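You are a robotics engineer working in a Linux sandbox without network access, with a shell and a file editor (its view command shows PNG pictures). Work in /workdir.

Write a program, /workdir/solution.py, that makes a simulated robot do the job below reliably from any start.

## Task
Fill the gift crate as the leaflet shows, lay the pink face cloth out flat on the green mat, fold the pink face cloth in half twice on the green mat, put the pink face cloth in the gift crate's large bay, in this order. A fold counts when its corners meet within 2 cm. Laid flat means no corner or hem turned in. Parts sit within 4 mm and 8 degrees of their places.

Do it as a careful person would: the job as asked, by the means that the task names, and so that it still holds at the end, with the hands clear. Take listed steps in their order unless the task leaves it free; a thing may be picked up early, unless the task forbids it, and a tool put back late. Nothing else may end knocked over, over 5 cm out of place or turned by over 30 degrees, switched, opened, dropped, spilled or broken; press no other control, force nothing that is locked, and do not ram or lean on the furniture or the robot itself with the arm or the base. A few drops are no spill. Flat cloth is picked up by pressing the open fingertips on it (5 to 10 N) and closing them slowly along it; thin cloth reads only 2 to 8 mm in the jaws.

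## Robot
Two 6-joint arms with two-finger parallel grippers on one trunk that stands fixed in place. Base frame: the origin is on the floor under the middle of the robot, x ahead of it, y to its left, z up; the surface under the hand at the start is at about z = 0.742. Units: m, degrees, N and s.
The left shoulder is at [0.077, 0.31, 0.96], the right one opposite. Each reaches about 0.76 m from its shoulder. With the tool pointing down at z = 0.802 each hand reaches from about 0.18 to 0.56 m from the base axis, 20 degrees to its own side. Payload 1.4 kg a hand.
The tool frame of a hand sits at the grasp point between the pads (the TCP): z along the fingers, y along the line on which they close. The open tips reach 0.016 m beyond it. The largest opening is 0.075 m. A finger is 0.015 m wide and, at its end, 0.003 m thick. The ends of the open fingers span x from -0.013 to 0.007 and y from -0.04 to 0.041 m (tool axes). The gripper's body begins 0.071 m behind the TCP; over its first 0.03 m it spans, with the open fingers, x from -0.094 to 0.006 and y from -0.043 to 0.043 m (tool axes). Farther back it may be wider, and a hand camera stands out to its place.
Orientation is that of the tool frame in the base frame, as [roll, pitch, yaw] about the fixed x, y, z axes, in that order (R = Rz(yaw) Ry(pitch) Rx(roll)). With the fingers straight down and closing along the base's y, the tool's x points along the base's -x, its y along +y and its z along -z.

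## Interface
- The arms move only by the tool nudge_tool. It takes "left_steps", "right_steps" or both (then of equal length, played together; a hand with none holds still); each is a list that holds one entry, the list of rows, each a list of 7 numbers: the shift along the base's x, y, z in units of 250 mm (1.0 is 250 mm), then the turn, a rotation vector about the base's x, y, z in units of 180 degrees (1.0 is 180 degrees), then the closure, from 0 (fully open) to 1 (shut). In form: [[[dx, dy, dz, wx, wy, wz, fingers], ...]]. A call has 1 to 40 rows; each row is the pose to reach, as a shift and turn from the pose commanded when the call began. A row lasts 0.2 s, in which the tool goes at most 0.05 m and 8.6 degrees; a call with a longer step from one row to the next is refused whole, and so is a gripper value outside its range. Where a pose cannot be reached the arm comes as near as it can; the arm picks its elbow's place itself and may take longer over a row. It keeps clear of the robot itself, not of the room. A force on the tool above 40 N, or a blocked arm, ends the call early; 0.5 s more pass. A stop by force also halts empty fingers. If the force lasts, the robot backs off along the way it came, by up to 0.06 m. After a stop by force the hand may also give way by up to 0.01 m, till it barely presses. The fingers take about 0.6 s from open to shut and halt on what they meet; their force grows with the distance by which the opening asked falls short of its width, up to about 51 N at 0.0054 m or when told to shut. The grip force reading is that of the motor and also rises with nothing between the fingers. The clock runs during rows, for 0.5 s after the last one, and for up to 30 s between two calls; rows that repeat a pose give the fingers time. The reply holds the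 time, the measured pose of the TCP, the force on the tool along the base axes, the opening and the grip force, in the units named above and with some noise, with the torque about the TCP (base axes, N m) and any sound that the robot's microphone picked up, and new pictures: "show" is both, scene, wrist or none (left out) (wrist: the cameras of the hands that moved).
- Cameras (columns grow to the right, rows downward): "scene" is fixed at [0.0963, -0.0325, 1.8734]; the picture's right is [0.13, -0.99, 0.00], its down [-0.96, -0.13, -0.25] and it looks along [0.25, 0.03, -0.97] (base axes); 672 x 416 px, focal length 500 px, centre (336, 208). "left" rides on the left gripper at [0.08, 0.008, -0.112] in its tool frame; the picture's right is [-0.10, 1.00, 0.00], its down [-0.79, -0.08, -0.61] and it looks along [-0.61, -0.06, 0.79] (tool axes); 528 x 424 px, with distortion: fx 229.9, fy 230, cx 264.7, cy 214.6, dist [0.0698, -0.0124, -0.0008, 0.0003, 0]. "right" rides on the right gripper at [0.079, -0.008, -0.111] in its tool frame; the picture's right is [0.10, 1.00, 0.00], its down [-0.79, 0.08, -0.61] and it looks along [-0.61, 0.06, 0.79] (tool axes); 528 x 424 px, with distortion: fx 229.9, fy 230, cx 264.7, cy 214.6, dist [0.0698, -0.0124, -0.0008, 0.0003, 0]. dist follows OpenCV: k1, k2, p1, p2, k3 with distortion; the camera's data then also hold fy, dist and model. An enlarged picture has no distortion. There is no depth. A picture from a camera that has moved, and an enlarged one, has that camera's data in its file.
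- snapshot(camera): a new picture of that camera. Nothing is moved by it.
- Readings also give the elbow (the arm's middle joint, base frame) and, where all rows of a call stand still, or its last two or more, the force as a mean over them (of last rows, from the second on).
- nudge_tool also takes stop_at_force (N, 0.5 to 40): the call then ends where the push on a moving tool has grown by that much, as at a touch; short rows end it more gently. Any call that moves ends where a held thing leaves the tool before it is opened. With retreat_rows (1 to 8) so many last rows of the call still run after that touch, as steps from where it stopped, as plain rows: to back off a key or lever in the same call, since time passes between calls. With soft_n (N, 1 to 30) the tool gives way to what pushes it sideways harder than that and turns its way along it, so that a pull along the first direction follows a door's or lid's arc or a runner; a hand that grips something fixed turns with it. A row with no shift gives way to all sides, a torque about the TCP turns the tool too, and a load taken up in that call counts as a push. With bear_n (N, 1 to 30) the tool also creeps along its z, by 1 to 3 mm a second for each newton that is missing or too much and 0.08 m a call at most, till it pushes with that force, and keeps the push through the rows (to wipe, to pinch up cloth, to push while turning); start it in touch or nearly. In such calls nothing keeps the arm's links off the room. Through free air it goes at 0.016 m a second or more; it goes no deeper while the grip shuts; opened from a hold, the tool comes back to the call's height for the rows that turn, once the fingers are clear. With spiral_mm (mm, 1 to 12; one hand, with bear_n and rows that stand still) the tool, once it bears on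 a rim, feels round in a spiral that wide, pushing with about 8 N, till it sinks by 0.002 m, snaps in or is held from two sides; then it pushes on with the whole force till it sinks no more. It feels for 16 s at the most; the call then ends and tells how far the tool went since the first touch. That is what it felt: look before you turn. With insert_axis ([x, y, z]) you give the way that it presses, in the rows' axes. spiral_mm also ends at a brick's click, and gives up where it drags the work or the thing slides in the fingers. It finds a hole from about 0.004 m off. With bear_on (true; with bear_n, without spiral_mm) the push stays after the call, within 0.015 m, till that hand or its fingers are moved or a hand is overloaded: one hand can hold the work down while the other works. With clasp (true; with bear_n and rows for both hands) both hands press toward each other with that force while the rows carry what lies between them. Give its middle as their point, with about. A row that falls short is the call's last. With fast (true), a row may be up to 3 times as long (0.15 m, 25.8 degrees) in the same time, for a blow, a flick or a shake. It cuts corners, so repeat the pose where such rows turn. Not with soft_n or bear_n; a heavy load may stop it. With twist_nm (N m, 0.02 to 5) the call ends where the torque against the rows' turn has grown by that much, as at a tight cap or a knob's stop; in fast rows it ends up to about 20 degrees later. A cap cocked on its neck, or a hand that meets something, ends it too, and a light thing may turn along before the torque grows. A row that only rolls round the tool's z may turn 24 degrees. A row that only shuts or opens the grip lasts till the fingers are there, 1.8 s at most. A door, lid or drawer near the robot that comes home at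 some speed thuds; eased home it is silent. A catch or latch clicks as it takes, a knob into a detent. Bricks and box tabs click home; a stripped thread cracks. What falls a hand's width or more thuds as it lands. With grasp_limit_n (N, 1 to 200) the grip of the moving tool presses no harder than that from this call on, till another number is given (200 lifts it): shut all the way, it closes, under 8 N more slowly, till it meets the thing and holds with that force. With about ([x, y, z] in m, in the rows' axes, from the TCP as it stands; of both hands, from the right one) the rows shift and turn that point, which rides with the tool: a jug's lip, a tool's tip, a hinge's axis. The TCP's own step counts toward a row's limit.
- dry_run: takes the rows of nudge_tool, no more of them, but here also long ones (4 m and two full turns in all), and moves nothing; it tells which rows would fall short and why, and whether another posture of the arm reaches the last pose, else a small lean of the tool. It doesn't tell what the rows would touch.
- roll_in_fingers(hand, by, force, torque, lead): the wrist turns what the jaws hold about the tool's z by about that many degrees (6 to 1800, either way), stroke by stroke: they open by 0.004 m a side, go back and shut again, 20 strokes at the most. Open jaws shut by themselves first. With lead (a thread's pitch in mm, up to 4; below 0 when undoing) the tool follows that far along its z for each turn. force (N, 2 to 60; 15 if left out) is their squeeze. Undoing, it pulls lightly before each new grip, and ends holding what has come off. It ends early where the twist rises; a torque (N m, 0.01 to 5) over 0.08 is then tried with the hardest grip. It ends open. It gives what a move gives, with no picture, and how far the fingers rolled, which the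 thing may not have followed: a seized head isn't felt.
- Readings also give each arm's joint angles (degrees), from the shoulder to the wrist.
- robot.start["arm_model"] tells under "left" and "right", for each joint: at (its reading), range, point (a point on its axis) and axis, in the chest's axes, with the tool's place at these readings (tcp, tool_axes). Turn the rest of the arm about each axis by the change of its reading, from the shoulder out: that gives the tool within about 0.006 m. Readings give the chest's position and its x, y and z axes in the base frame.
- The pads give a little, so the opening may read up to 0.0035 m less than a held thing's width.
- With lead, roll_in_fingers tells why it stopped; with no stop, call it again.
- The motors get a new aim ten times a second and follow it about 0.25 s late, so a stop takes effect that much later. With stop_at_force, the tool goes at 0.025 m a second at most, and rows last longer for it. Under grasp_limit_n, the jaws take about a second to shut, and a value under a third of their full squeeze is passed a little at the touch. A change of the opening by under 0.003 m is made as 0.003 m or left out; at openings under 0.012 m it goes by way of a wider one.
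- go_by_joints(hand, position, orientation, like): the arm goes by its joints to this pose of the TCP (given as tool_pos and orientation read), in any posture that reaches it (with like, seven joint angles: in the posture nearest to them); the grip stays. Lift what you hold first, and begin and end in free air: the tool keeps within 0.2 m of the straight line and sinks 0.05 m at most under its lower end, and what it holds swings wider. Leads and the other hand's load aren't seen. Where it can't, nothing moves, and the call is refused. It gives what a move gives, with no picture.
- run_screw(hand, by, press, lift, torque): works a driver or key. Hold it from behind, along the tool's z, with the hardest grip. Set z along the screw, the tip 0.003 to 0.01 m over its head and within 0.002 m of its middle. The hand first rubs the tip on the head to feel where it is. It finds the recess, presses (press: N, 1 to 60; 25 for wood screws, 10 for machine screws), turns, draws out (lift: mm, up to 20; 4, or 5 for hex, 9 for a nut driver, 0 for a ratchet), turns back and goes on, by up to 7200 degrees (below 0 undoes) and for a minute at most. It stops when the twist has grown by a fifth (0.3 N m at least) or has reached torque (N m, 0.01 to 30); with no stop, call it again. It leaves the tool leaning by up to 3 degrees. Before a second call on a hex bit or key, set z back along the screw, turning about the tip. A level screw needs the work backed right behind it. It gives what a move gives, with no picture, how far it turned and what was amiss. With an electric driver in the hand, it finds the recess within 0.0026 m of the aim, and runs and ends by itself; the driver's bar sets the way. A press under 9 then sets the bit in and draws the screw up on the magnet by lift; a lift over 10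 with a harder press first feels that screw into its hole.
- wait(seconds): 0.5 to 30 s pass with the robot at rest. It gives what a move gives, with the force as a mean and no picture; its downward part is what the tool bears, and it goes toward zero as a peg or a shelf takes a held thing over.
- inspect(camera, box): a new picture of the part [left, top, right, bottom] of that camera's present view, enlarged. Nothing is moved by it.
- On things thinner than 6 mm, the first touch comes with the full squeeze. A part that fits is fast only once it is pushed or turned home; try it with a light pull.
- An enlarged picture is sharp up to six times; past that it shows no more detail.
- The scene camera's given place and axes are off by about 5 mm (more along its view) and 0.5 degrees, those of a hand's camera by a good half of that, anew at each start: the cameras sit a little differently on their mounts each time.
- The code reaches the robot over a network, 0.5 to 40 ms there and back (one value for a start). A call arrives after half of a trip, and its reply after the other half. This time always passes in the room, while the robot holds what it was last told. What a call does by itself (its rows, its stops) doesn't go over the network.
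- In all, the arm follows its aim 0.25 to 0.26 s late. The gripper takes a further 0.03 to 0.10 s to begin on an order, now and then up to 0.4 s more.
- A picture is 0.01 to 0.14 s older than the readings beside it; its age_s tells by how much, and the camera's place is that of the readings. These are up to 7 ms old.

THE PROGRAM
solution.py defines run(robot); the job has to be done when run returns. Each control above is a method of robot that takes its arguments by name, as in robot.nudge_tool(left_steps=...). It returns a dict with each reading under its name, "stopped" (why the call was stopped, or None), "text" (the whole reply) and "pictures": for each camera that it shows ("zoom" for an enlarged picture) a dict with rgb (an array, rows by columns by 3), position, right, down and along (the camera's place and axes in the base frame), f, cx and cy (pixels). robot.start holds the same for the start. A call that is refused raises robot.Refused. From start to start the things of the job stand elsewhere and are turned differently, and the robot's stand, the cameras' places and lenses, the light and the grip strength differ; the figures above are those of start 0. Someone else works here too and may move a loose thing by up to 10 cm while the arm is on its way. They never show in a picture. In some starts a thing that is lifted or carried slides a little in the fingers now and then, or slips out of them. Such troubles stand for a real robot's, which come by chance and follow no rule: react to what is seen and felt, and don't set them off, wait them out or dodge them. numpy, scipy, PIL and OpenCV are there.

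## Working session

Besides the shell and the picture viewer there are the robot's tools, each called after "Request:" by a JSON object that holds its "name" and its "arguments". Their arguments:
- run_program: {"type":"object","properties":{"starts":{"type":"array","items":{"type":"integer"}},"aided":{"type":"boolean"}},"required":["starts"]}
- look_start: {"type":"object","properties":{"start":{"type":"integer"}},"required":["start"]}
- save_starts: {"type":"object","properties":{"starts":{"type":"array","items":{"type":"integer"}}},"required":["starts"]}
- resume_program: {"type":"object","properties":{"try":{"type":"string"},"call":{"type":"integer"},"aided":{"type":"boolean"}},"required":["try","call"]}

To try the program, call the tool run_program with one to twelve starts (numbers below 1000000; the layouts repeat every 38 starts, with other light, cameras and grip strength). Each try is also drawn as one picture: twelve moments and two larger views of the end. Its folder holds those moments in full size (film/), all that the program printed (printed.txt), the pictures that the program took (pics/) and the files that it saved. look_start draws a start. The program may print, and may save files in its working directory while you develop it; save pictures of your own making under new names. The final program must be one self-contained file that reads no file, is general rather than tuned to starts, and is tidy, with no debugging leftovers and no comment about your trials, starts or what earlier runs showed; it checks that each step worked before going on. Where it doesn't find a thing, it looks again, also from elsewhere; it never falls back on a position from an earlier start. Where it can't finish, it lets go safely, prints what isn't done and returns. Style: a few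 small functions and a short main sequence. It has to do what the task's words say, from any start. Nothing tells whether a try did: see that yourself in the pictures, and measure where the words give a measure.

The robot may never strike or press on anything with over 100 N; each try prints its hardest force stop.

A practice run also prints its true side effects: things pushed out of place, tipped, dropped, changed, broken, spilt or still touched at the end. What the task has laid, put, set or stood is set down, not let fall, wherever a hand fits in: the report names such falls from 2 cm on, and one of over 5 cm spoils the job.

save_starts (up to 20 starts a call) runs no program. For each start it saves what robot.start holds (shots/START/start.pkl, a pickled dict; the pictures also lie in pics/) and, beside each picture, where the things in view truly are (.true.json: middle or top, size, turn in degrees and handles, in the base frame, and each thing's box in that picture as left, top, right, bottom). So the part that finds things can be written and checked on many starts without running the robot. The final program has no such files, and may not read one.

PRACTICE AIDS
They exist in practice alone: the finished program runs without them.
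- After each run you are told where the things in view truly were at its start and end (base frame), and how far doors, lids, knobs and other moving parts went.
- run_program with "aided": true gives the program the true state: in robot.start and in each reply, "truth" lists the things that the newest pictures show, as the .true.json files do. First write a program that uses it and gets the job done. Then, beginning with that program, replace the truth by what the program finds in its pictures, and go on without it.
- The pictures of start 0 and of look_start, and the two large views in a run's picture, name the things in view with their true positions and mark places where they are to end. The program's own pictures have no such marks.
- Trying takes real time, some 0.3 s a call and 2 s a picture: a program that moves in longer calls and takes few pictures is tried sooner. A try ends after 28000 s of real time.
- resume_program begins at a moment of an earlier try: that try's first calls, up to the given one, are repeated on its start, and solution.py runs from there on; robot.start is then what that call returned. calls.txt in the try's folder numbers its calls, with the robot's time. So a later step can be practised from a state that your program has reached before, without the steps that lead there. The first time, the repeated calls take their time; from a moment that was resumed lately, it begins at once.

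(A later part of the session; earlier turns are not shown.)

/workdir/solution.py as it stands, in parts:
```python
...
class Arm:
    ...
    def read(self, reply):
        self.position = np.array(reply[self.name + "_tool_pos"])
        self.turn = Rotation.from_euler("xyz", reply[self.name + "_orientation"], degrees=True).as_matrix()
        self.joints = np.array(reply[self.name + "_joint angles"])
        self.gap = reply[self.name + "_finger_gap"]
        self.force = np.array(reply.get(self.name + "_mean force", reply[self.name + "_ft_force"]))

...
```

```bash
cd /workdir && wc -l solution.py && python3 -c "import ast;ast.parse(open('solution.py').read())" && cat clean.sh && grep -v "left?" runs/049_start47/log.txt | head -80 | cut -c1-220
```

```text
2231 solution.py
#!/bin/bash
cd /workdir; cat src/*.py | grep -v -E '^\s*((note\w*|film|brief)\(.*\)|(part|self)\.fit = \w+)$' > solution.py
python3 -m py_compile solution.py && python3 tmp/lint.py solution.py x; grep -n -E 'tune\(|note|film\(|brief|\bmm\(|log\(' solution.py; wc -l solution.py
 30    48 PLAN soap dish 9.2 left yaw -12 lean -10 roll 0 gap 75 to [280,0,742] yaw -90 tip 0
 34    61 hover [0.4, 1.9, 2.5] err [-6.9, -3.3, 4.0] tilt 0 fit 1.0/0.96
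 39    67 down [-2.2, -0.1, 2.7] gap 0.0555
 42    72 held [-0.1, 0.7, 0.2] [ 0.7 -0.8  0.5] err [6.7, 1.1, 9.5] tilt 1 fit 0.9/0.88
 45    76 stood 11.1 fit 0.9/0.88
 47    78 PLAN soap dish 14.7 right yaw 89 lean -0 roll 0 gap 69 to [267,-252,758] yaw 91 tip 0.0
 51    92 hover [-6.4, -3.9, 0.8] err [1.4, -2.8, 0.3] tilt 0 fit 1.0/0.96
 56    97 down [1.0, -0.5, 2.4] gap 0.0555
 61   102 held [0.0, -1.4, 0.1] [-0.3 -0.8 -0.2] err [6.2, -0.6, 0.2] tilt 0 fit 0.8/0.95
 64   105  aim [-1.3, 1.7, -28.7] crate 165 0.91 z 0.7715 f [ 0. -1.  1.]
 67   108  aim [-1.7, -1.2, -14.3] crate 153 0.91 z 0.7715 f [ 0. -1.  1.]
 70   110  aim [1.1, 0.3, -10.1] crate 128 0.92 z 0.7714 f [0. 0. 1.]
 73   112  aim [-0.3, -0.7, -12.8] crate 129 0.90 z 0.7714 f [-0. -0.  1.]
 76   115  aim [0.5, -0.0, -11.1] crate 127 0.91 z 0.7716 f [0. 0. 1.]
 79   118  aim [1.3, 0.2, -1.8] crate 123 0.91 z 0.7712 f [-1. -0.  4.]
 82   120  aim [1.2, 0.4, -1.4] crate 123 0.91 z 0.7708 f [-1.  0. 15.]
 86   124 PLAN round soap 17.1 left yaw -0 lean -0 roll 0 gap 75 to [310,-45,742] yaw -150 tip 0
 90   135 hover [-0.6, 0.7, 1.9] err [-6.7, 2.3, 1.8] tilt 3 fit 1.0/0.97
 94   140 down [1.1, -1.2, 0.9] gap 0.0500
 97   147 held [-1.8, -1.1, -2.1] [ 2.6 -2.   0.1] err [13.0, -0.0, 5.3] tilt 3 fit 0.6/1.00
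102   152 stood 5.0 fit 0.6/1.00
104   154 PLAN round soap 8.6 right yaw 44 lean -0 roll 0 gap 75 to [266,-249,781] yaw 92 tip 0.0
108   167 hover [-11.1, -0.5, -0.7] err [2.2, -2.2, -0.7] tilt 0 fit 1.0/1.00
112   173 down [-0.6, -0.8, -0.6] gap 0.0500
117   178 held [-0.3, -0.2, -0.7] [0. 0. 0.] err [6.7, -1.0, 0.4] tilt 0 fit 0.6/0.93
120   182  aim [-1.3, 3.3, -20.2] crate 145 0.91 z 0.7715 f [ 0. -1.  1.]
123   184  aim [-0.5, 0.1, -6.1] crate 132 0.92 z 0.7714 f [-1. -1.  1.]
126   186  aim [0.7, 0.5, -1.2] crate 132 0.92 z 0.7710 f [-1.  0.  8.]
129   188  aim [0.9, 0.5, -1.3] crate 132 0.92 z 0.7712 f [1. 1. 2.]
133   192 PLAN bath oil vial 10.8 left yaw -0 lean 38 roll 0 gap 48 to [295,-75,742] yaw -75 tip 0
137   206 LOST fit 1.0/0.33
168   231 FOUND bath oil vial spot [721,281,745] at [680,279,779] tilt 0 to -90 | true [686,268,776] tilt 0
168   231 PLAN bath oil vial 10.5 left yaw -1 lean 38 roll 0 gap 48 to [295,-75,742] yaw -75 tip 0
171   244 LOST fit 1.0/0.06
202   269 FOUND bath oil vial spot [678,561,815] | true [686,268,776] tilt 0
218   294 FOUND bath oil vial spot [646,-67,815] | true [686,268,776] tilt 0
234   321 FOUND bath oil vial spot [666,277,787] at [681,278,778] tilt 0 to -77 | true [686,268,776] tilt 0
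234   321 PLAN bath oil vial 10.3 left yaw -8 lean 38 roll 0 gap 48 to [295,-75,742] yaw -75 tip 0
237   333 LOST fit 1.0/0.35
253   345 FOUND bath oil vial spot [743,12,745] | true [686,268,776] tilt 0
268   360 FOUND bath oil vial spot [667,276,787] at [681,278,778] tilt 0 to -76 | true [686,268,776] tilt 0
268   360 PLAN bath oil vial 10.3 left yaw 2 lean 38 roll 0 gap 48 to [295,-75,742] yaw -75 tip 0
271   373 LOST fit 1.0/0.05
302   398 FOUND bath oil vial spot [695,280,766] at [678,278,779] tilt 1 to -154 | true [686,268,776] tilt 0
302   398 PLAN bath oil vial 10.7 left yaw 1 lean 38 roll 0 gap 48 to [295,-75,742] yaw -75 tip 0
305   410 LOST fit 1.0/0.00
336   436 FOUND bath oil vial spot [669,276,780] at [680,277,777] tilt 0 to -52 | true [686,268,776] tilt 0
336   436 PLAN bath oil vial 10.4 left yaw -8 lean 38 roll 0 gap 48 to [295,-75,742] yaw -75 tip 0
339   448 LOST fit 1.0/0.13
370   477 FOUND bath oil vial spot [602,539,815] | true [686,268,776] tilt 0
385   495 FOUND bath oil vial spot [666,627,745] | true [686,268,776] tilt 0
401   521 FOUND bath oil vial spot [646,-73,815] | true [686,268,776] tilt 0
425   575 PLAN bath oil vial 10.7 left yaw -0 lean 38 roll 0 gap 48 to [295,-75,742] yaw -75 tip 0
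429   589 LOST fit 1.0/0.06
460   616 FOUND bath oil vial spot [669,624,745] | true [686,268,776] tilt 0
475   636 FOUND bath oil vial spot [605,540,815] | true [686,268,776] tilt 0
491   663 FOUND bath oil vial spot [653,-76,801] | true [686,268,776] tilt 0
512   711 PLAN bath oil vial 10.3 left yaw -0 lean 45 roll 0 gap 48 to [295,-75,742] yaw -75 tip 0
516   725 hover [2.1, 3.6, -1.5] err [-4.3, 10.5, -0.6] tilt 0 fit 1.0/0.93
522   734 down [-0.1, 0.6, -0.0] gap 0.0226
525   740 held [-2.4, -0.0, -1.2] [-0.  0. -0.] err [9.0, -4.5, -0.4] tilt 2 fit 0.5/0.97
529   744 stood -2.0 fit 0.5/0.97
531   747 PLAN bath oil vial 17.3 right yaw 44 lean -0 roll 0 gap 48 to [270,-318,758] yaw -88 tip 0.0
535   758 hover [-6.6, 3.0, -0.2] err [2.6, -2.9, -0.2] tilt 0 fit 1.0/0.81
538   763 down [1.3, 1.0, -0.7] gap 0.0226
543   770 held [0.3, 0.7, -0.9] [-0.1 -0.6 -0.3] err [4.8, -2.1, -1.7] tilt 0 fit 0.5/0.97
546   773  aim [-2.5, -0.2, -28.8] crate 164 0.97 z 0.7693 f [0. 1. 1.]
549   776  aim [1.5, -1.0, -13.5] crate 133 0.97 z 0.7691 f [-1.  0.  1.]
552   778  aim [-1.1, 0.1, -11.9] crate 134 0.98 z 0.7693 f [-0.  1.  1.]
555   780  aim [0.2, 0.1, -12.5] crate 132 0.98 z 0.7690 f [0. 1. 1.]
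558   782  aim [1.0, -1.8, -1.8] crate 130 0.97 z 0.7686 f [-1.  0.  2.]
561   785  aim [0.5, -2.4, -2.3] crate 132 0.96 z 0.7682 f [-0. -1.  3.]
565   789 PLAN salt jar 5.5 left yaw 0 lean 58 roll 0 gap 66 to [295,-90,742] yaw -75 tip 0
569   801 hover [8.8, 3.3, -3.7] err [6.2, 8.9, -2.6] tilt 0 fit 1.0/0.95
573   807 down [1.5, 0.4, 3.6] gap 0.0407
576   812 held [-1.4, -0.7, -1.6] [-0. -0. -0.] err [12.7, -9.4, -0.4] tilt 2 fit 0.7/0.83
580   816 stood -1.3 fit 0.7/0.83
582   819 PLAN salt jar 17.0 right yaw 43 lean -0 roll 0 gap 66 to [266,-368,756] yaw 92 tip 0.0
586   830 hover [-9.6, 6.5, 0.5] err [3.3, -2.1, 0.5] tilt 0 fit 1.0/0.87
590   835 down [0.4, -0.7, -0.1] gap 0.0407
```

```bash
cd /workdir && cat src/g_parts.py
```

```text
# ---------------------------------------------------------------- planning how to move a part

PAD = np.array([-0.002, 0.0, 0.008])  # the middle of the finger pads, in tool axes
ROOMY = 0.018
LEANS = (-40, -33, -22, -10, 0, 10, 20, 30, 38, 45, 50, 54, 58)


@dataclass
class Grasp:
    """A tool's pose in a part's frame, and the opening with which it comes and goes."""
    offset: np.ndarray
    turn: np.ndarray
    opening: float

    def on(self, position, axes):
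        return position + axes @ self.offset, axes @ self.turn


@dataclass
class Setting:
    """How a held part is set down: on what place, with the jaws along what yaw, and tipped how far about them."""
    place: np.ndarray
    yaw: float
    tip: float = 0.0
    toll: float = 0.0

    def pose(self, part, grasp):
        axes = spin(self.yaw) @ tipped(self.tip) @ spin(-bearing(grasp.turn[:, 1]))
        return self.place - at(axes[:, 2] * part.size[2] / 2, (np.concatenate(part.shape) @ axes[2]).min()), axes


@dataclass
class Plan:
    """How a hand takes a part, where it sets it down, and how much room (m) that leaves."""
    score: float
    arm: Arm
    goal: Goal = None
    setting: Setting = None


def grasps(part, leans):
    """Ways to take a part, cheapest first: the cost, and the hand as its fingers begin to close."""
    found, bottom, square = [], part.heights.min(), bearing(part.axes[:, 2 if part.is_lying else 1])
    for lean, spare in itertools.product(leans, (0.024, 0.013)):
        opening, ways = min(part.size[0] + spare, OPEN), [(0, 180), [0], [0], [0]]
        if part.is_round and not part.is_lying:
            ways = [np.arange(0, 360, 15 if lean < 45 else 7.5), [0], [0], [0] if lean < 45 else [0, -0.006]]
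        elif part.is_round:
            ways[1:3] = (0, -15, 15, -30, 30)[:5 if spare > 0.02 else 3], (0, -15, 15)
        elif not part.is_lying and len(leans) > 1 and opening == OPEN:
            ways[1:] = (0, -12, 12, -22, 22), (0, -12, 12), (0, -0.02, 0.02)
        for yaw, askew, roll, along in itertools.product(*ways):
            ahead = at(heading(square + yaw), 0)
            turn = spin(askew) @ rot(np.radians(roll) * ahead) @ fingers_down(square + yaw, lean)
            tool = part.along(part.grip) + along * ahead - turn @ PAD
            tool[2] = max(tool[2], bottom + 0.004 - (np.concatenate(both_fingers(FINGER_EDGE, opening)) @ turn[2]).min())
            cost = (1e-4 * abs(lean) + 2e-4 * abs(askew) + 5e-4 * abs(roll) + 0.2 * (0.024 - spare)
                    + (0.7 if part.is_round else 0.1) * abs(along) + 0.04 * abs(turn[:2, 1] @ part.axes[:2, 2]) * (not part.is_lying))
            found.append((cost, Goal(tool, turn, opening)))
    return sorted(found, key=lambda way: way[0])


def as_held(part, tool, turn, opening):
    """The grasp that comes of shutting the jaws at this pose: they turn the part square to them and centre it."""
    jaws, own, grip = turn[:, 1], part.axes[:, 2 if part.is_round else 0], part.along(part.grip)
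    along = (own @ jaws) * jaws
    axes = towards(own, own - along if part.is_round else along) @ part.axes
    foot = grip + ((tool - grip) @ jaws) * jaws - part.grip * axes[:, 2]
    return Grasp((tool - foot) @ axes, axes.T @ turn, opening)


def ease(bench, arm, part, tool, turn, opening):
    """The room (m) that a hand has at a part in this pose, less tolls for nearing the joints' limits and for failures."""
    if arm.slack(tool, turn) < -8:
        return -1.0
    read = bench.rig.reading(arm, tool, turn)
    slack = min(arm.slack(*read), arm.slack(read[0] + 0.04 * UP, read[1]))
    points, radii = hand_points(tool, turn, opening)
    room = min((bench.room(points + np.multiply.outer([0, 0.02, 0.045], UP)[:, None], part) - radii).min(),
               2 * ((points[:, 2] - radii).min() - TABLE_Z) + 0.006, 0.7 * off_stand(*read, opening) + 0.002, ROOMY)
    failures = sum(length(tool - old) < 0.02 and length(rotvec(turn @ old_turn.T)) < 0.3 for old, old_turn in arm.failures)
    return room - 0.0007 * max(9 - slack, 0) - 0.004 * max(-slack, 0) - 1e-5 * abs(arm.inverse(*read)[6]) - 0.012 * failures


def best_setting(bench, arm, part, grasp, settings):
    """The ease of the easiest of these settings for a held part, and that setting."""
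    best = (-2.0, None)
    for setting in sorted(settings, key=lambda setting: setting.toll):
        if ROOMY - setting.toll <= best[0]:
            break
        score = ease(bench, arm, part, *grasp.on(*setting.pose(part, grasp)), grasp.opening) - setting.toll
        best = max(best, (score, setting), key=lambda pair: pair[0])
    return best


def best_plan(bench, arm, part, leans, settings):
    """The easiest way for a hand to take a part with one of these leans, and bring it to one of these settings."""
    best, known = Plan(-1.0, arm), {}
    for cost, goal in grasps(part, leans):
        if ROOMY - cost <= best.score:
            break
        taking = ease(bench, arm, part, goal.position, goal.turn, goal.opening)
        if taking - cost > max(best.score, -0.05):
            held = as_held(part, goal.position, goal.turn, goal.opening)
            key = tuple(np.rint(np.r_[held.turn[2] / 0.06, held.offset @ held.turn / 0.004, held.opening / 0.001]))
            if key not in known:
                known[key] = best_setting(bench, arm, part, held, settings)
            setting_down, setting = known[key]
            score = min(taking, setting_down) - cost + 0.2 * (max(taking, setting_down) - ROOMY)
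            if score > best.score:
                best = Plan(score, arm, goal, setting)
    return best


def relay_places(bench, part):
    """Level, free places that both hands reach, away from the table's edge, the roomiest first."""
    rig = bench.rig
    points = grid(np.array([0.4, 0.0]), 0.3, 0.015).reshape(-1, 2)
    beyond = rig.off_mat(points)
    points = at(points, np.where(beyond < 0, MAT_Z, TABLE_Z))
    right, left = (length(points[:, :2] - arm.base[:2]) for arm in (rig.right, rig.left))
    score = (np.minimum(bench.room(points + 0.004 * UP, part), max(part.size[:2]) / 2 + 0.03)
             - 0.15 * np.maximum(left - 0.45, 0) - np.maximum(right - 0.45, 0) - 0.5 * np.maximum(0.25 - points[:, 0], 0)
             - 0.06 * np.maximum(rig.mat[0] - 0.06 - points[:, 0], 0) - 0.001 * (left + right)
             - (abs(beyond) < max(part.size[:2]) / 2 + 0.004) - (bench.crate.beyond(points) < 0.05))
    places = []
    for i in np.argsort(-score)[:150]:
        if score[i] > score.max() - 0.02 and all(length(points[i] - place) > 0.04 for place in places):
            places.append(points[i])
    return places[:4]


def relay_settings(bench, part, on_side):
    """Ways to set a part down on the table, upright or else on its side, with tolls for what makes the next grasp hard."""
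    def hardship(arms, place, yaws, lean, opening):
        return ROOMY - max(ease(bench, arm, part, place, fingers_down(yaw, lean), opening) for arm in arms for yaw in yaws)

    rig, settings = bench.rig, []
    for (rank, place), yaw in itertools.product(enumerate(relay_places(bench, part)), np.arange(0, 360, 15)):
        toll = 0 if part.is_round else hardship([rig.right], place + 0.025 * UP, (yaw + 90, yaw - 90), 0, OPEN)
        settings.append(Setting(place, yaw, 0, 0.001 * rank + toll))
        if on_side:
            toll = 0.012 + hardship(rig.arms, place + (part.size[1] / 2 + 0.009) * UP, [yaw + 90], 42, part.size[0] + 0.013)
            settings += [Setting(place, yaw, 90, toll), Setting(place, yaw + 180, -90, toll)]
    return settings


def relay_plan(bench, part, relayed=False):
    """How a hand brings a part to a better place on the table. One that lies there already is stood up."""
    best, settings = Plan(-1.0, None), relay_settings(bench, part, part.axes[2, 2] < (-0.7 if relayed else 0.7))
    for arm in sorted(bench.rig.arms, key=lambda arm: arm.distance(part.middle)):
        if best.score < 0.008:
            best = max(best, best_plan(bench, arm, part, LEANS, settings), key=lambda plan: plan.score)
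    return best


def crate_plan(bench, part):
    """How the right hand puts a part in its place."""
    if part.axes[2, 2] < 0.99:
        return Plan(-1.0, None)
    yaws = bearing(bench.crate.axes[:, 0]) + np.arange(0, 360, 15 if part.is_round else 180)
    return best_plan(bench, bench.rig.right, part, [0], [Setting(bench.crate.place(part.place), yaw) for yaw in yaws])


# ---------------------------------------------------------------- filling the crate

class Lost(Exception):
    """A part has left the fingers, or is not where it was."""


def lower(rig, arm, depth, force=5):
    """Go straight down till the hand meets something."""
    end = arm.position - depth * UP
    for limit in (force, 2 * force):
        start = arm.position[2]
        stopped = rig.shift(arm, end - arm.position, stop_at_force=limit)
        if not stopped or arm.position[2] - end[2] < 0.004 or start - arm.position[2] < 0.001:
            break


def holds(arm, part):
    return arm.opening == 0 and abs(arm.gap - part.size[0] + 0.002) < 0.006


def let_go(rig, arm, part, opening):
    rig.fingers(arm, opening, rows=3)
    rig.shift(arm, max(part.heights.max() + 0.04 - rig.pose(arm)[0][2], 0.04) * UP)


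def take(bench, part, plan):
    """Pick a part up. Returns how it sits in the hand, or None if it was missed."""
    rig, arm, goal, before = bench.rig, plan.arm, plan.goal, replace(part)
    rise = (part.heights.max() + 0.048 - goal.position[2]) * UP
    rig.park(rig.other(arm))
    if not rig.travel(arm, goal.position + rise, goal.turn, goal.opening):
        arm.failures.append((goal.position, goal.turn))
        return None
    view = rig.look(arm.name)
    if not bench.refit(view, part) or length(part.middle - before.middle) > 0.015:
        raise Lost
    note(rig, f'hover {mm(part.middle - before.middle)}', view, part)
    turned = rot(UP * rotvec(part.axes @ before.axes.T) * (part.is_lying or not part.is_round))
    tool, turn = part.middle + turned @ (goal.position - before.middle), turned @ goal.turn
    rig.settle({arm: Goal(tool + rise - 0.025 * UP, turn)}, 0.002)
    rig.go(arm, tool, turn, stop_at_force=8)
    if rig.pose(arm)[0][2] - tool[2] > 0.004:
        lower(rig, arm, rig.pose(arm)[0][2] - tool[2], 8)
    off = rig.pose(arm)[0] - tool
    if off[2] < 0.007 and length(off[:2]) < 0.008:
        rig.fingers(arm, 0, rows=4)
    note(rig, f'down {mm(off)} gap {arm.gap:.4f}')
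    if holds(arm, part):
        return as_held(part, *rig.pose(arm), goal.opening)
    arm.failures.append((tool, turn))
    let_go(rig, arm, part, goal.opening)
    return None


def in_hand(rig, arm, part, grasp):
    """Take a held part's pose from the hand's."""
    tool, turn = rig.pose(arm)
    part.axes = turn @ grasp.turn.T
    part.position = tool - part.axes @ grasp.offset


def look_at_held(bench, arm, part, grasp, enlarged=False):
    """A view of a held part, which gets the pose that this grasp gives it."""
    in_hand(bench.rig, arm, part, grasp)
    frame = block(np.add(part.size[:2], 0.03), 0, part.size[2]) @ part.axes.T + part.position
    view = bench.rig.look(arm.name, frame if enlarged else None)
    if not holds(arm, part):
        raise Lost
    in_hand(bench.rig, arm, part, grasp)
    return view


def measured_hold(bench, arm, part, grasp):
    """The grasp as an enlarged picture shows it."""
    view = bench.apart_from(look_at_held(bench, arm, part, grasp, enlarged=True), part)
    found, fit = fit_part(view, part, LOOSE * ([1, 1, 1, 0.05, 0.05, 0.05] if part.is_round else 1))
    for spread in (LOOSE, 3 * LOOSE):
        slid, better = fit_part(view, part, spread) if fit.score < 0.85 else (found, fit)
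        if better.score > fit.score + 0.12:
            found, fit = slid, better
    if is_shown(view, found, fit):
        part.position, part.axes = found.position, found.axes
    tool, turn = bench.rig.pose(arm)
    new = Grasp(part.axes.T @ (tool - part.position), part.axes.T @ turn, grasp.opening)
    part.fit = fit
    note(bench.rig, f'held {mm(new.offset - grasp.offset)} {np.degrees(rotvec(new.turn @ grasp.turn.T)).round(1)}', view, part)
    return new


def carry(bench, arm, part, grasp, position, axes):
    """Take a held part over everything on the table to this pose. Returns whether it got there."""
    in_hand(bench.rig, arm, part, grasp)
    hang = max(lowest(*grasp.on(one.position, one.axes)) - one.heights.min()
               for one in (part, replace(part, position=position, axes=axes)))
    arrived = bench.rig.travel(arm, *grasp.on(position, axes), floor=SAFE_Z + max(hang, 0), speed=0.18)
    in_hand(bench.rig, arm, part, grasp)
    if not holds(arm, part):
        raise Lost
    return arrived


def stand(bench, arm, part, grasp, setting=None):
    """Set a held part down on the table: so, or where the hand does not get there, in another way."""
    rig = bench.rig
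    for _ in range(3):
        setting = setting or best_setting(bench, arm, part, grasp, relay_settings(bench, part, True))[1]
        position, axes = setting.pose(part, grasp)
        if carry(bench, arm, part, grasp, position + 0.03 * UP, axes):
            grasp = measured_hold(bench, arm, part, grasp)
            position, axes = setting.pose(part, grasp)
            tool, turn = grasp.on(position + 0.01 * UP, axes)
            rig.settle({arm: Goal(tool, turn)}, 0.002)
            if length(rig.pose(arm)[0] - tool) < 0.007:
                break
        arm.failures.append(grasp.on(position, axes))
        setting = None
    else:
        raise Lost
    lower(rig, arm, rig.pose(arm)[0][2] - tool[2] + 0.015)
    in_hand(rig, arm, part, grasp)
    part.position, part.axes = at(part.position, position[2]), towards(part.axes[:, 2], axes[:, 2]) @ part.axes
    note(rig, f'stood {(rig.pose(arm)[0][2] - tool[2] + 0.01) * 1000:.1f}', None, part)
    let_go(rig, arm, part, grasp.opening)


def free_hand(bench, arm, part):
    """Open a hand, after setting down by touch what it may still hold."""
    rig = bench.rig
    if arm.opening == 0 and arm.gap > 0.008:
        place = relay_places(bench, part)[0]
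        turn = spin(arm.outward(place) - arm.outward(arm.position)) @ rig.pose(arm)[1]
        rig.travel(arm, place + 0.13 * UP, turn, floor=SAFE_Z + 0.05)
        lower(rig, arm, rig.pose(arm)[0][2] - TIP - TABLE_Z)
        part.position = rig.pose(arm)[0]
        rig.fingers(arm, OPEN, rows=3)
    rig.shift(arm, 0.05 * UP)


def aim(bench, arm, part, grasp):
    """Look at a held part over its place. Returns its way there, or None if it has slid in the fingers."""
    view = look_at_held(bench, arm, part, grasp)
    if not bench.find_crate(view):
        return None
    way = bench.crate.place(part.place) - part.position
    note(bench.rig, f' aim {mm(way)} crate {bench.fit.met.sum()} {bench.fit.share:.2f} z {bench.crate.position[2]:.4f} f {arm.force.round(0)}', None, None)
    return None if bench.has_left(view, part, FIXED) else way


def lower_in(bench, arm, part, grasp, yaw):
    """Lower a held part into its place, correcting by sight on the way down. Returns whether it is home."""
    rig, depth = bench.rig, max(INSERT_Z - part.place[2], 0)
    for height in (0.02, 0.006, 0.003, 0.003, 0.003, 0.003):
        axes = bench.crate.axes @ spin(yaw) if height > 0.003 else part.axes
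        tool, turn = grasp.on(bench.crate.place(part.place) + (depth + height) * UP, axes)
        rig.move({arm: [Goal(tool + max(height, 0.005) * UP, turn), Goal(tool)]}, 0.1,
                 **({"stop_at_force": 12} if height < 0.02 else {}))
        way = aim(bench, arm, part, grasp)
        if way is None:
            return False
        if -way[2] < depth + 0.007 and length(way[:2]) < (0.0007 if depth else 0.0015):
            break
    for _ in range(3):
        before = way[2]
        rig.shift(arm, way * [0.5, 0.5, 1] - 0.001 * UP, stop_at_force=10)
        way = aim(bench, arm, part, grasp)
        if way is None or way[2] > -0.001 or way[2] < before + 0.001:
            break
    return way is not None and way[2] > -0.0055 and length(way[:2]) < 0.003


def insert(bench, arm, part, grasp, setting):
    """Put a held part in its place in the crate, or if it does not go in, back on the table."""
    yaw = setting.yaw - bearing(grasp.turn[:, 1]) - bearing(bench.crate.axes[:, 0])
    yaw = yaw if part.is_round else 180 * round(yaw / 180)
    for _ in range(4):
        if not carry(bench, arm, part, grasp, bench.crate.place(part.place + [0.09, 0, 0.05]), bench.crate.axes @ spin(yaw)):
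            break
        found = bench.find_crate(look_at_held(bench, arm, part, grasp))
        grasp = measured_hold(bench, arm, part, grasp)
        if found and lower_in(bench, arm, part, grasp, yaw):
            let_go(bench.rig, arm, part, min(grasp.opening, part.size[0] + 0.01))
            if not bench.shows_seated(bench.rig.look(arm.name), part):
                raise Lost
            bench.seated.append(part)
            return
    if part.is_round:
        arm.failures.append(grasp.on(bench.crate.place(part.place), bench.crate.axes @ spin(yaw)))
    stand(bench, arm, part, grasp)


def make_room_at_crate(bench):
    """Where the crate stands too close to the robot for the hand to fit in between, ease it a little farther off."""
    rig, arm, behind_wall = bench.rig, bench.rig.right, np.array([0.111, 0, 0.757 + TIP])
    for _ in range(3):
        over_pocket = rig.reading(arm, bench.crate.place(at(POCKET, 0.78)), bench.crate.axes @ fingers_down(-90))
        push = min(0.024 - off_stand(*over_pocket, 0.068), 0.032 - bench.eased)
        if push < 0.008:
            return
        rig.park(rig.left)
        if not (rig.travel(arm, bench.crate.place(behind_wall + 0.03 * UP), bench.crate.axes @ fingers_down(0, 12), 0.05)
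                and bench.refit_crate(rig.look(arm.name), 0.01)):
            return
        before, ahead, start = bench.crate.position, bench.crate.axes[:, 0], bench.crate.place(behind_wall)
        rig.go(arm, start, stop_at_force=10)
        rig.go(arm, start + (0.012 + push) * ahead, stop_at_force=15)
        rig.move({arm: [Goal(start + push * ahead), Goal(start + push * ahead + 0.06 * UP - 0.05 * ahead)]}, 0.1)
        bench.crate.position = before + push * ahead
        bench.refit_crate(rig.look(arm.name), 0.01)
        bench.eased += max((bench.crate.position - before) @ ahead, 0.005)
        note(rig, f'crate push {push:.4f} moved {bench.eased:.4f}', None, None)


def next_move(bench, part, relayed):
    """The part to move, its plan, and what to do with it: into its place, to a better place, or out of this one's way."""
    direct = crate_plan(bench, part)
    if direct.score > (-0.01 if relayed else 0.004):
        return part, direct, insert
    plan = relay_plan(bench, part, relayed)
    for other in bench.others(part) if max(plan.score, direct.score) < 0 else []:
        if other not in bench.seated and length(other.position - part.position) < 0.16:
            place, other.position = other.position, None
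            gain = relay_plan(bench, part, relayed).score - plan.score
            other.position = place
            if gain > 0.004 and (aside := relay_plan(bench, other)).score > plan.score:
                return other, aside, stand
    return (part, direct, insert) if direct.score > plan.score else (part, plan, stand)


def move_part(bench, part, plan, set_down):
    """Carry out a plan. Returns whether it held; a part that is lost on the way is looked for."""
    note_plan(bench, part, plan)
    if plan.goal is None:
        raise Trouble(f"the {part.name} is out of reach")
    try:
        grasp = take(bench, part, plan)
        if grasp:
            set_down(bench, plan.arm, part, grasp, plan.setting)
        return grasp is not None
    except Lost:
        note(bench.rig, 'LOST', None, part)
        free_hand(bench, plan.arm, part)
        bench.search(part, part.position)
        return False


def fill_crate(bench):
    """Put each part that is not yet in its place there, in the leaflet's order."""
    for part in bench.parts:
        relayed = False
        for attempt in range(12):
            if part.position is None:
                bench.survey([other for other in bench.parts if other not in bench.seated], attempt % 3)
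            elif part not in bench.seated:
                make_room_at_crate(bench)
                moved, *how = next_move(bench, part, relayed)
                relayed = move_part(bench, moved, *how) and moved is part
        if part not in bench.seated:
            raise Trouble(f"the {part.name} is not in its place")


def find_things(bench):
    """Find the mat, the crate and the parts."""
    find_mat(bench.rig)
    bench.rig.look("scene")
    for attempt in range(3):
        bench.survey(bench.parts, attempt)
        if bench.crate:
            return
    raise Trouble("the crate was not found")


def check_crate(bench):
    """Find the crate again, and put back any part that no view shows in its place."""
    rig = bench.rig
    for _ in range(2):
        before = bench.crate
        views = look_along(rig, before.place(block(CRATE_SIZE, RIM_Z, 0.82)), [bearing(before.axes[:, 0])])[1]
        if not any(map(bench.find_crate, views)):
            raise Trouble("the crate was not found")
        if length(bench.crate.position - before.position) < 0.02:
            break
    for part in bench.seated[::-1]:
        covered = any(length(other.place[:2] - part.place[:2]) < 0.01 and other.place[2] > part.place[2] for other in bench.seated)
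        if not covered and not any(bench.shows_seated(view, part) for view in views):
            note(rig, 'UNSEATED ' + part.name)
            bench.seated.remove(part)
            part.position = None
    fill_crate(bench)
```

```bash
cd /workdir && for s in 36 37 52 54 56 65 73 42 45 51 58; do echo == $s; grep -E -A1 "LOST" runs/049_start$s/log.txt | cut -c1-170; done; ls runs/049_start47 | head -30; ls runs/049_start47/pics | sed -n 40,70p
```

```text
== 36
180   260 LOST fit 1.0/0.00
211   292 FOUND salt jar spot [484,236,745] at [492,233,772] tilt 0 to 170 | true [491,232,773] tilt 0
== 37
 74   118 LOST fit 0.8/0.97
105   150 FOUND soap dish spot [262,-330,815] at [274,-345,775] tilt 8 to -176 | true [267,-343,774] tilt 9
--
260   378 LOST fit 1.0/0.72
292   420 FOUND salt jar spot [290,75,745] at [295,70,776] tilt 1 to 29 | true [299,72,775] tilt 0
== 52
200   308 LOST fit 1.0/0.72
231   349 FOUND salt jar spot [369,-35,745] at [359,-39,776] tilt 1 to -5 | true [359,-40,775] tilt 0
== 54
 34    60 LOST fit 1.0/0.24
 65    88 FOUND soap dish spot [273,355,815] at [306,363,752] tilt 0 to 80 | true [296,360,752] tilt 0
== 56
193   300 LOST fit 1.0/0.49
224   332 FOUND salt jar spot [534,427,787] at [562,424,772] tilt 1 to -155 | true [550,430,773] tilt 0
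== 65
 42    72 LOST fit 1.0/0.01
 73   106 FOUND soap dish spot [512,243,815] at [577,234,752] tilt 0 to 117 | true [584,228,751] tilt 0
== 73
 59   114 LOST fit 1.0/0.96
 91   153 FOUND soap dish spot [275,98,787] at [268,76,754] tilt 0 to 165 | true [268,76,754] tilt 0
--
126   210 LOST fit 1.0/0.09
157   245 FOUND round soap spot [251,186,766] at [250,185,752] tilt 1 to -0 | true [250,186,752] tilt 0
== 42
== 45
 88   140 LOST fit 1.0/0.99
119   180 FOUND round soap spot [422,287,780] at [425,292,766] tilt 85 to -16 | true [425,292,765] tilt 94
== 51
== 58
c635.pkl
c635.png
c670.pkl
c670.png
c707.pkl
c707.png
c759.pkl
c759.png
c807.pkl
c807.png
calls.txt
f168.jpg
f168.pkl
f202.jpg
f202.pkl
f218.jpg
f218.pkl
f234.jpg
f234.pkl
f253.pkl
f268.jpg
f268.pkl
f302.jpg
f302.pkl
f336.jpg
f336.pkl
f370.jpg
f370.pkl
f385.jpg
f385.pkl
077_zoom.png
080_zoom.json
080_zoom.png
083_zoom.json
083_zoom.png
087_zoom.json
087_zoom.png
090_zoom.json
090_zoom.png
093_zoom.json
093_zoom.png
097_zoom.json
097_zoom.png
100_zoom.json
100_zoom.png
105_zoom.json
105_zoom.png
110_zoom.json
110_zoom.png
119_zoom.json
119_zoom.png
132_zoom.json
132_zoom.png
140_zoom.json
140_zoom.png
142_zoom.json
142_zoom.png
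145_zoom.json
145_zoom.png
149_zoom.json
149_zoom.png
```

```bash
cd /workdir && ls runs/049_start47 | tr '\n' ' '; echo; sed -n 130,140p runs/049_start47/calls.txt | cut -c1-200; cat src/f_bench.py; grep -n "def note" -A25 src/../dev/*.py 2>/dev/null | head -60; cat mk.sh
```

```text
c635.pkl c635.png c670.pkl c670.png c707.pkl c707.png c759.pkl c759.png c807.pkl c807.png calls.txt f168.jpg f168.pkl f202.jpg f202.pkl f218.jpg f218.pkl f234.jpg f234.pkl f253.pkl f268.jpg f268.pkl f302.jpg f302.pkl f336.jpg f336.pkl f370.jpg f370.pkl f385.jpg f385.pkl f401.jpg f401.pkl f460.jpg f460.pkl f475.jpg f475.pkl f491.jpg f491.pkl film film.png k717.pkl k728.pkl k769.pkl k817.pkl log.txt pics printed.txt s01_open.png s02_fold1.png s03_open.png s04_fold2.png s05_open.png s06_hang.png s07_bay.png s08_open.png solution.py st635.pkl st670.pkl st728.pkl st769.pkl st817.pkl v034_hover.jpg v042_held.jpg v051_hover.jpg v061_held.jpg v064_left.jpg v067_left.jpg v070_left.jpg v073_left.jpg v076_left.jpg v079_left.jpg v082_left.jpg v086_left.jpg v090_hover.jpg v097_held.jpg v108_hover.jpg v117_held.jpg v120_left.jpg v123_left.jpg v126_left.jpg v129_left.jpg v133_left.jpg v516_hover.jpg v525_held.jpg v535_hover.jpg v543_held.jpg v546_left.jpg v549_left.jpg v552_left.jpg v555_left.jpg v558_left.jpg v561_left.jpg v565_left.jpg v569_hover.jpg v576_held.jpg v586_hover.jpg v595_held.jpg v598_left.jpg v601_left.jpg v604_left.jpg v607_left.jpg v610_left.jpg v613_left.jpg v616_left.jpg v620_left.jpg v779_left.jpg v827_left.jpg 
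130 190.2 s nudge_tool
131 191.3 s nudge_tool
132 192.3 s wait
133 192.3 s inspect
134 200.4 s nudge_tool
135 204.7 s nudge_tool
136 205.7 s wait
137 205.8 s inspect
138 206.9 s nudge_tool
139 208.9 s nudge_tool
140 209.9 s wait


# ---------------------------------------------------------------- what is known of the table

STANDING = np.array([0.007, 0.007, 0.0015, 0.7, 0.7, 5])  # doubts about a pose: m along and degrees about its axes
LOOSE, FIXED = np.array([0.003, 0.003, 0.003, 3, 3, 3]), np.array([0.0002, 0.0002, 0.0002, 0.1, 0.1, 0.1])


class Bench:
    """The crate, the parts, and the free room that the latest pictures show between other things."""

    def __init__(self, rig):
        self.rig, self.parts, self.crate = rig, leaflet_parts(), None
        self.seated, self.maps, self.eased = [], [], 0.0

    def others(self, part):
        return [other for other in self.parts if other is not part and other.position is not None]

    def apart_from(self, view, part):
        """A view without the other parts that may hide this one."""
        far = np.inf if part is None or part.position is None else length(part.position - view.position) + 0.03
        return view.without([piece for other in self.others(part) for piece in other.pieces
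                             if length(other.position - view.position) < far and not (
                                 other in self.seated and part is not None and part.place[2] > other.place[2])])

    def room_map(self, view):
        """A view in which each pixel tells how far it is from anything that is neither table, mat, hand nor part."""
        view = self.apart_from(view, None)
        ground = np.uint8(is_ground(view.tint(cv2.GaussianBlur(view.rgb, (0, 0), 1.0))) > 0.3)
        ground = cv2.morphologyEx(ground | view.hidden, cv2.MORPH_OPEN, disc(view.f / 60))
        return replace(view, rgb=cv2.distanceTransform(ground, cv2.DIST_L2, 3) - cv2.distanceTransform(1 - ground, cv2.DIST_L2, 3))

    def room(self, points, part):
        """How far these points are at least from everything but this part, which may lie in a hollow of the cloth."""
        seen, z = np.full(points.shape[:-1], -np.inf), points[..., 2]
        for view in self.maps:
            pixels, depth = view.project(points), (points - view.position) @ view.axes[:, 2]
            seen = np.where(view.shows(pixels), np.maximum(seen, view.sample(view.rgb, pixels) * depth / view.f), seen)
        hollow = part.heights.min() + 0.4 * (length((points - part.middle)[..., :2]) - part.size[0] / 2 - 0.01)
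        top = np.where(self.rig.off_mat(points) < 0, np.minimum(hollow, SAFE_Z - 0.03), SAFE_Z - 0.01)
        room = np.maximum(np.where(np.isinf(seen), 0.012, seen), np.minimum(z - top, self.rig.off_leaflets(points)))
        local = ((points - self.crate.position) @ self.crate.axes)[..., :2]
        in_crate = np.where(local[..., 0] < INSERT_EDGE, 3 * (z - INSERT_Z + 0.006),
                            np.maximum(z - RIM_Z, (BAY_SIZE / 2 - abs(local - BAY)).min(-1)))
        beside = self.crate.beyond(points) if self.crate.beyond(part.middle) > 0 else -1
        room = np.where(self.crate.beyond(points) < 0.02, np.maximum(in_crate, beside), room)
        return np.min([room] + [other.distance(points) for other in self.others(part)], 0)

    def survey(self, wanted, attempt=0):
        """Look round for the crate and these parts, by each hand's camera and the fixed one."""
        rig, views = self.rig, []
        lane = at([rig.on_mat(x, y) for x in (-0.15, 0.05, 0.3) for y in (0.15, 0.36)] + [rig.on_mat(-0.1, 0)], MAT_Z)
        middle = at([rig.on_mat(x, y) for x in (-0.17, 0.15) for y in (0.15, -0.2, -0.42)], MAT_Z)
        for arm, points, count in ((rig.left, lane, 4), (rig.right, middle, 3)):
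            rig.park(rig.other(arm))
            views += [rig.look(arm.name) for _ in tour(rig, arm, points, count, apart=35 + 10 * attempt)]
        views.append(rig.look("scene", np.r_[lane, middle]))
        for part in wanted:
            part.position = None
        for part in wanted:
            spot(part, [self.apart_from(view, part) for view in views], rig.on_mat(0.05, 0.05), 0.48)
        self.crate = spot_crate([self.apart_from(view, None) for view in views[-4:]], rig.on_mat(0, -0.2), 0.5) or self.crate
        for part in wanted:
            if part.position is None:
                self.identify(part, views, rig.mat, 0.7)
        self.maps = [self.room_map(view) for view in views]

    def look_round(self, place, size):
        way = self.rig.nearer(place).outward(place)
        return look_along(self.rig, block((size, size), TABLE_Z, 0.82, place[:2]), [way - 50, way + 50])

    def identify(self, part, views, around, radius):
        """Find a part however it lies: by its colour in these views, then by its outline from near by."""
        for place in colour_spots(part, [self.apart_from(view, part) for view in views], around, radius):
            near = [self.apart_from(view, part) for view in self.look_round(place, 0.11)[1]]
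            found = pose_near(part, near, place)
            note_found(self.rig, part, place, views, near)
            if found:
                return

    def search(self, part, around):
        """Look for a part that has fallen or been moved near this place."""
        part.position = None
        self.identify(part, self.look_round(around, 0.2)[0] or [self.rig.look("scene")], around, 0.35)

    def refit(self, view, part, spread=STANDING):
        """Correct a part's pose by a view. Returns whether it is there."""
        view = self.apart_from(view, part)
        found, fit = fit_part(view, part, spread)
        part.fit = fit
        if is_shown(view, found, fit):
            part.position, part.axes = found.position, found.axes
            return True
        return False

    def has_left(self, view, part, spread):
        """Whether a part's outline, its foot aside, lies clearly better elsewhere than within this doubt."""
        view, foot = self.apart_from(view, part), 0.011 * (part.place[2] < INSERT_Z)
        (here, near), (there, free) = (fit_part(view, part, doubt, foot) for doubt in (spread, LOOSE))
        part.fit = near
        note(self.rig, f'  left? {near.score:.2f} {free.score:.2f} {mm(there.position - here.position)} {np.degrees(rotvec(there.axes @ here.axes.T)).round(1)}', view, here)
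        apart = length(there.middle - here.middle) + 0.025 * length(rotvec(there.axes @ here.axes.T))
        return near.share < 0.4 or (free.score > near.score + 0.15 and apart > 0.0015)

    def refit_crate(self, view, shift=0.004):
        """Correct the crate's pose by a view, and with it that of the parts in it. Returns whether it is there."""
        guess = Crate(self.crate.position, level(self.crate.axes))
        crate, fit = guess.fitted(self.apart_from(view, None), (shift, shift, 0.002, 0.7, 0.7, 300 * shift))
        self.fit = fit
        if fit.met.sum() < 50 or fit.share < 0.6:
            return False
        self.crate = crate
        for part in self.seated:
            part.position, part.axes = crate.place(part.place), crate.axes
        return True

    def shows_seated(self, view, part):
        """Whether a view shows a part in its place in the crate."""
        self.refit_crate(view)
        part.position, part.axes = self.crate.place(part.place), self.crate.axes
        return not self.has_left(view, part, (0.001, 0.001, 0.0007, 0.5, 0.5, 1))

    def find_crate(self, view):
        """Find the crate in a view, where it was or near there. Returns whether it was found."""
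        if self.refit_crate(view, 0.003) or self.refit_crate(view, 0.02):
            return True
        self.crate = spot_crate([view, self.rig.look("scene")], self.crate.position, 0.35) or self.crate
        return self.refit_crate(view, 0.01)
src/../dev/dbg.py:17:    def note(s,r):
src/../dev/dbg.py-18-        for t in r.get('truth',[]): s.T[t['name']]=t
src/../dev/dbg.py-19-    def __getattr__(s,k):
src/../dev/dbg.py-20-        def f(**kw):
src/../dev/dbg.py-21-            s.n+=1; r=getattr(s.r,k)(**kw); s.last=r; s.note(r); s.odd(k,r); s.clock=r.get('clock',s.clock); return r
src/../dev/dbg.py-22-        return f
src/../dev/dbg.py-23-class _P(pickle.Pickler):
src/../dev/dbg.py-24-    def persistent_id(s,o):
src/../dev/dbg.py-25-        if isinstance(o,type) and globals().get(o.__name__) is o and o.__module__==Rig.__module__: return o.__name__
src/../dev/dbg.py-26-        if isinstance(o,type(log)) and globals().get(o.__name__) is o: return o.__name__
src/../dev/dbg.py-27-        if isinstance(o,Spy): return 'None'
src/../dev/dbg.py-28-class _U(pickle.Unpickler):
src/../dev/dbg.py-29-    def persistent_load(s,k): return globals().get(k)
src/../dev/dbg.py-30-def dump(o,path):
src/../dev/dbg.py-31-    with open(path,'wb') as f: _P(f).dump(o)
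src/../dev/dbg.py-32-def undump(path):
src/../dev/dbg.py-33-    with open(path,'rb') as f: return _U(f).load()
src/../dev/dbg.py-34-def save_state(rig,name,*extra):
src/../dev/dbg.py-35-    dump((rig,extra),f'{name}.pkl'); log('STATE',name,'call',rig.robot.n)
src/../dev/dbg.py-36-def shot(rig,tag,top=0.85):
src/../dev/dbg.py-37-    P=np.concatenate([at(rig.mat_corners(),z) for z in (MAT_Z,top)])
src/../dev/dbg.py-38-    v=rig.picture('scene',rig.box('scene',P)); rig.nshot=getattr(rig,'nshot',0)+1
src/../dev/dbg.py-39-    cv2.imwrite(f's{rig.nshot:02d}_{tag}.png',v.rgb[:,:,::-1].astype(np.uint8)); t=rig.robot.T.get('pink face cloth')
src/../dev/dbg.py-40-    if t: log('  film',tag,t['lies_open'],t['top_z'],offs(t))
src/../dev/dbg.py-41-    return t
src/../dev/dbg.py-42-def brief(rig,tag,arms=None):
--
src/../dev/dbg.py:44:def note(rig,text,view=None,part=None):
src/../dev/dbg.py-45-    r=rig.robot; out=f'{r.n:3d} {r.clock:5.0f} {text}'
src/../dev/dbg.py-46-    t=part and isinstance(r,Spy) and r.T.get(part.name)
src/../dev/dbg.py-47-    if t and part.position is not None and view is not None:
src/../dev/dbg.py-48-        off=rig.mat-np.array(r.T['green mat']['top'][:2]); out+=f" err {mm(part.position+part.axes[:,2]*part.size[2]/2-np.array(t['centre'])-np.r_[off,0])} tilt {t['tilt']}"
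src/../dev/dbg.py-49-    if part is not None and hasattr(part,'fit'): out+=f' fit {part.fit.seen.mean():.1f}/{part.fit.share:.2f}'
src/../dev/dbg.py-50-    log(out)
src/../dev/dbg.py-51-    if view is not None and getattr(rig,'last_saved',None)!=r.n:
src/../dev/dbg.py-52-        rig.last_saved=r.n; im=np.ascontiguousarray(view.rgb[:,:,::-1]).astype(np.uint8)
src/../dev/dbg.py-53-        if part is not None and part.position is not None:
src/../dev/dbg.py-54-            for p in view.project(part.outline(view)[::2,0]):
src/../dev/dbg.py-55-                if abs(p).max()<5000: cv2.circle(im,tuple(np.rint(p*16).astype(int)),10,(0,255,0),-1,cv2.LINE_AA,4)
src/../dev/dbg.py-56-        cv2.imwrite(f'v{r.n:03d}_{text.split()[0].strip("?")}.jpg',im)
src/../dev/dbg.py-57-        if KEEP_VIEWS: dump((replace(view,rgb=view.rgb.astype(np.uint8)),part and replace(part),rig.mat,dict(r.T),[(rig.pose(a),a.gap) for a in rig.arms]),f'v{r.n:03d}.pkl')
src/../dev/dbg.py-58-def film(rig,tag):
src/../dev/dbg.py-59-    shot(rig,tag,0.95)
src/../dev/dbg.py:60:def note_cloth(rig,cl,views):
src/../dev/dbg.py-61-    r=rig.robot; t=r.T.get('pink face cloth'); q=cl.frame(rig.mat_yaw)
src/../dev/dbg.py-62-    out=f'{r.n:3d} {r.clock:5.0f} CLOTH {cl.area/CLOTH**2:.3f} {'FLAT' if cl.is_flat() else ''} {mi(length(q-np.roll(q,-1,0)))} {mi(length(q[:2]-q[2:]))} mid {mi(cl.middle-rig.mat)}'
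src/../dev/dbg.py-63-    im=cv2.resize(cv2.cvtColor(np.uint8((cl.evidence+1)*60),cv2.COLOR_GRAY2BGR),None,fx=2,fy=2); px=lambda p:(np.asarray(p)-cl.points[0,0])/STEP*2+0.5
src/../dev/dbg.py-64-    P=cv2.resize(np.float32(cl.points),None,fx=2,fy=2); acc=[(v.sample(v.rgb,v.project(at(P,0.747))),v.shows(v.project(at(P,0.747)))) for v in views[:-1]]
src/../dev/dbg.py-65-    im=np.ascontiguousarray((sum(a*s[...,None] for a,s in acc)/np.maximum(sum(s*1. for a,s in acc),1)[...,None])[:,:,::-1].astype(np.uint8))
src/../dev/dbg.py-66-    for p in px(cl.outline)[::2]: cv2.circle(im,tuple(np.rint(p).astype(int)),0,(255,255,0))
src/../dev/dbg.py-67-    for p in px(q): cv2.circle(im,tuple(np.rint(p).astype(int)),3,(0,255,0),1)
src/../dev/dbg.py-68-    if t:
src/../dev/dbg.py-69-        c=np.array(t['own_corners'])[:,:2]+true_off(rig); d=length(c[:,None]-c[None]); out+=f" | open {t['lies_open']} top {t['top_z']} {offs(t)}"
src/../dev/dbg.py-70-        for p in px(c): cv2.circle(im,tuple(np.rint(p).astype(int)),2,(0,0,255),-1)
src/../dev/dbg.py-71-    m=px(cl.middle).astype(int).clip(190,490); cv2.imwrite(f'c{r.n:03d}.png',np.ascontiguousarray(im[m[1]-190:m[1]+190,m[0]-190:m[0]+190].transpose(1,0,2)[::-1,::-1])); log(out)
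src/../dev/dbg.py-72-    dump((rig.mat,[replace(v,rgb=v.rgb.astype(np.uint8)) for v in views],dict(r.T)),f'c{r.n:03d}.pkl')
src/../dev/dbg.py-73-def true_off(rig):
src/../dev/dbg.py-74-    if not hasattr(rig,'off'): rig.off=rig.mat-(np.array([t for t in rig.robot.start['truth'] if t['name']=='green mat'][0]['top'][:2]) if any(t['name']=='green mat' for t in rig.robot.start.get('truth',[])) else np.array(rig.robot.T['green mat']['top'][:2]))
src/../dev/dbg.py-75-    return rig.off
src/../dev/dbg.py-76-
#!/bin/bash
cd /workdir; cat src/*.py > solution.py; for f in "$@"; do cat dev/$f.py >> solution.py; done; python3 -m py_compile solution.py && python3 tmp/lint.py solution.py && echo built
```

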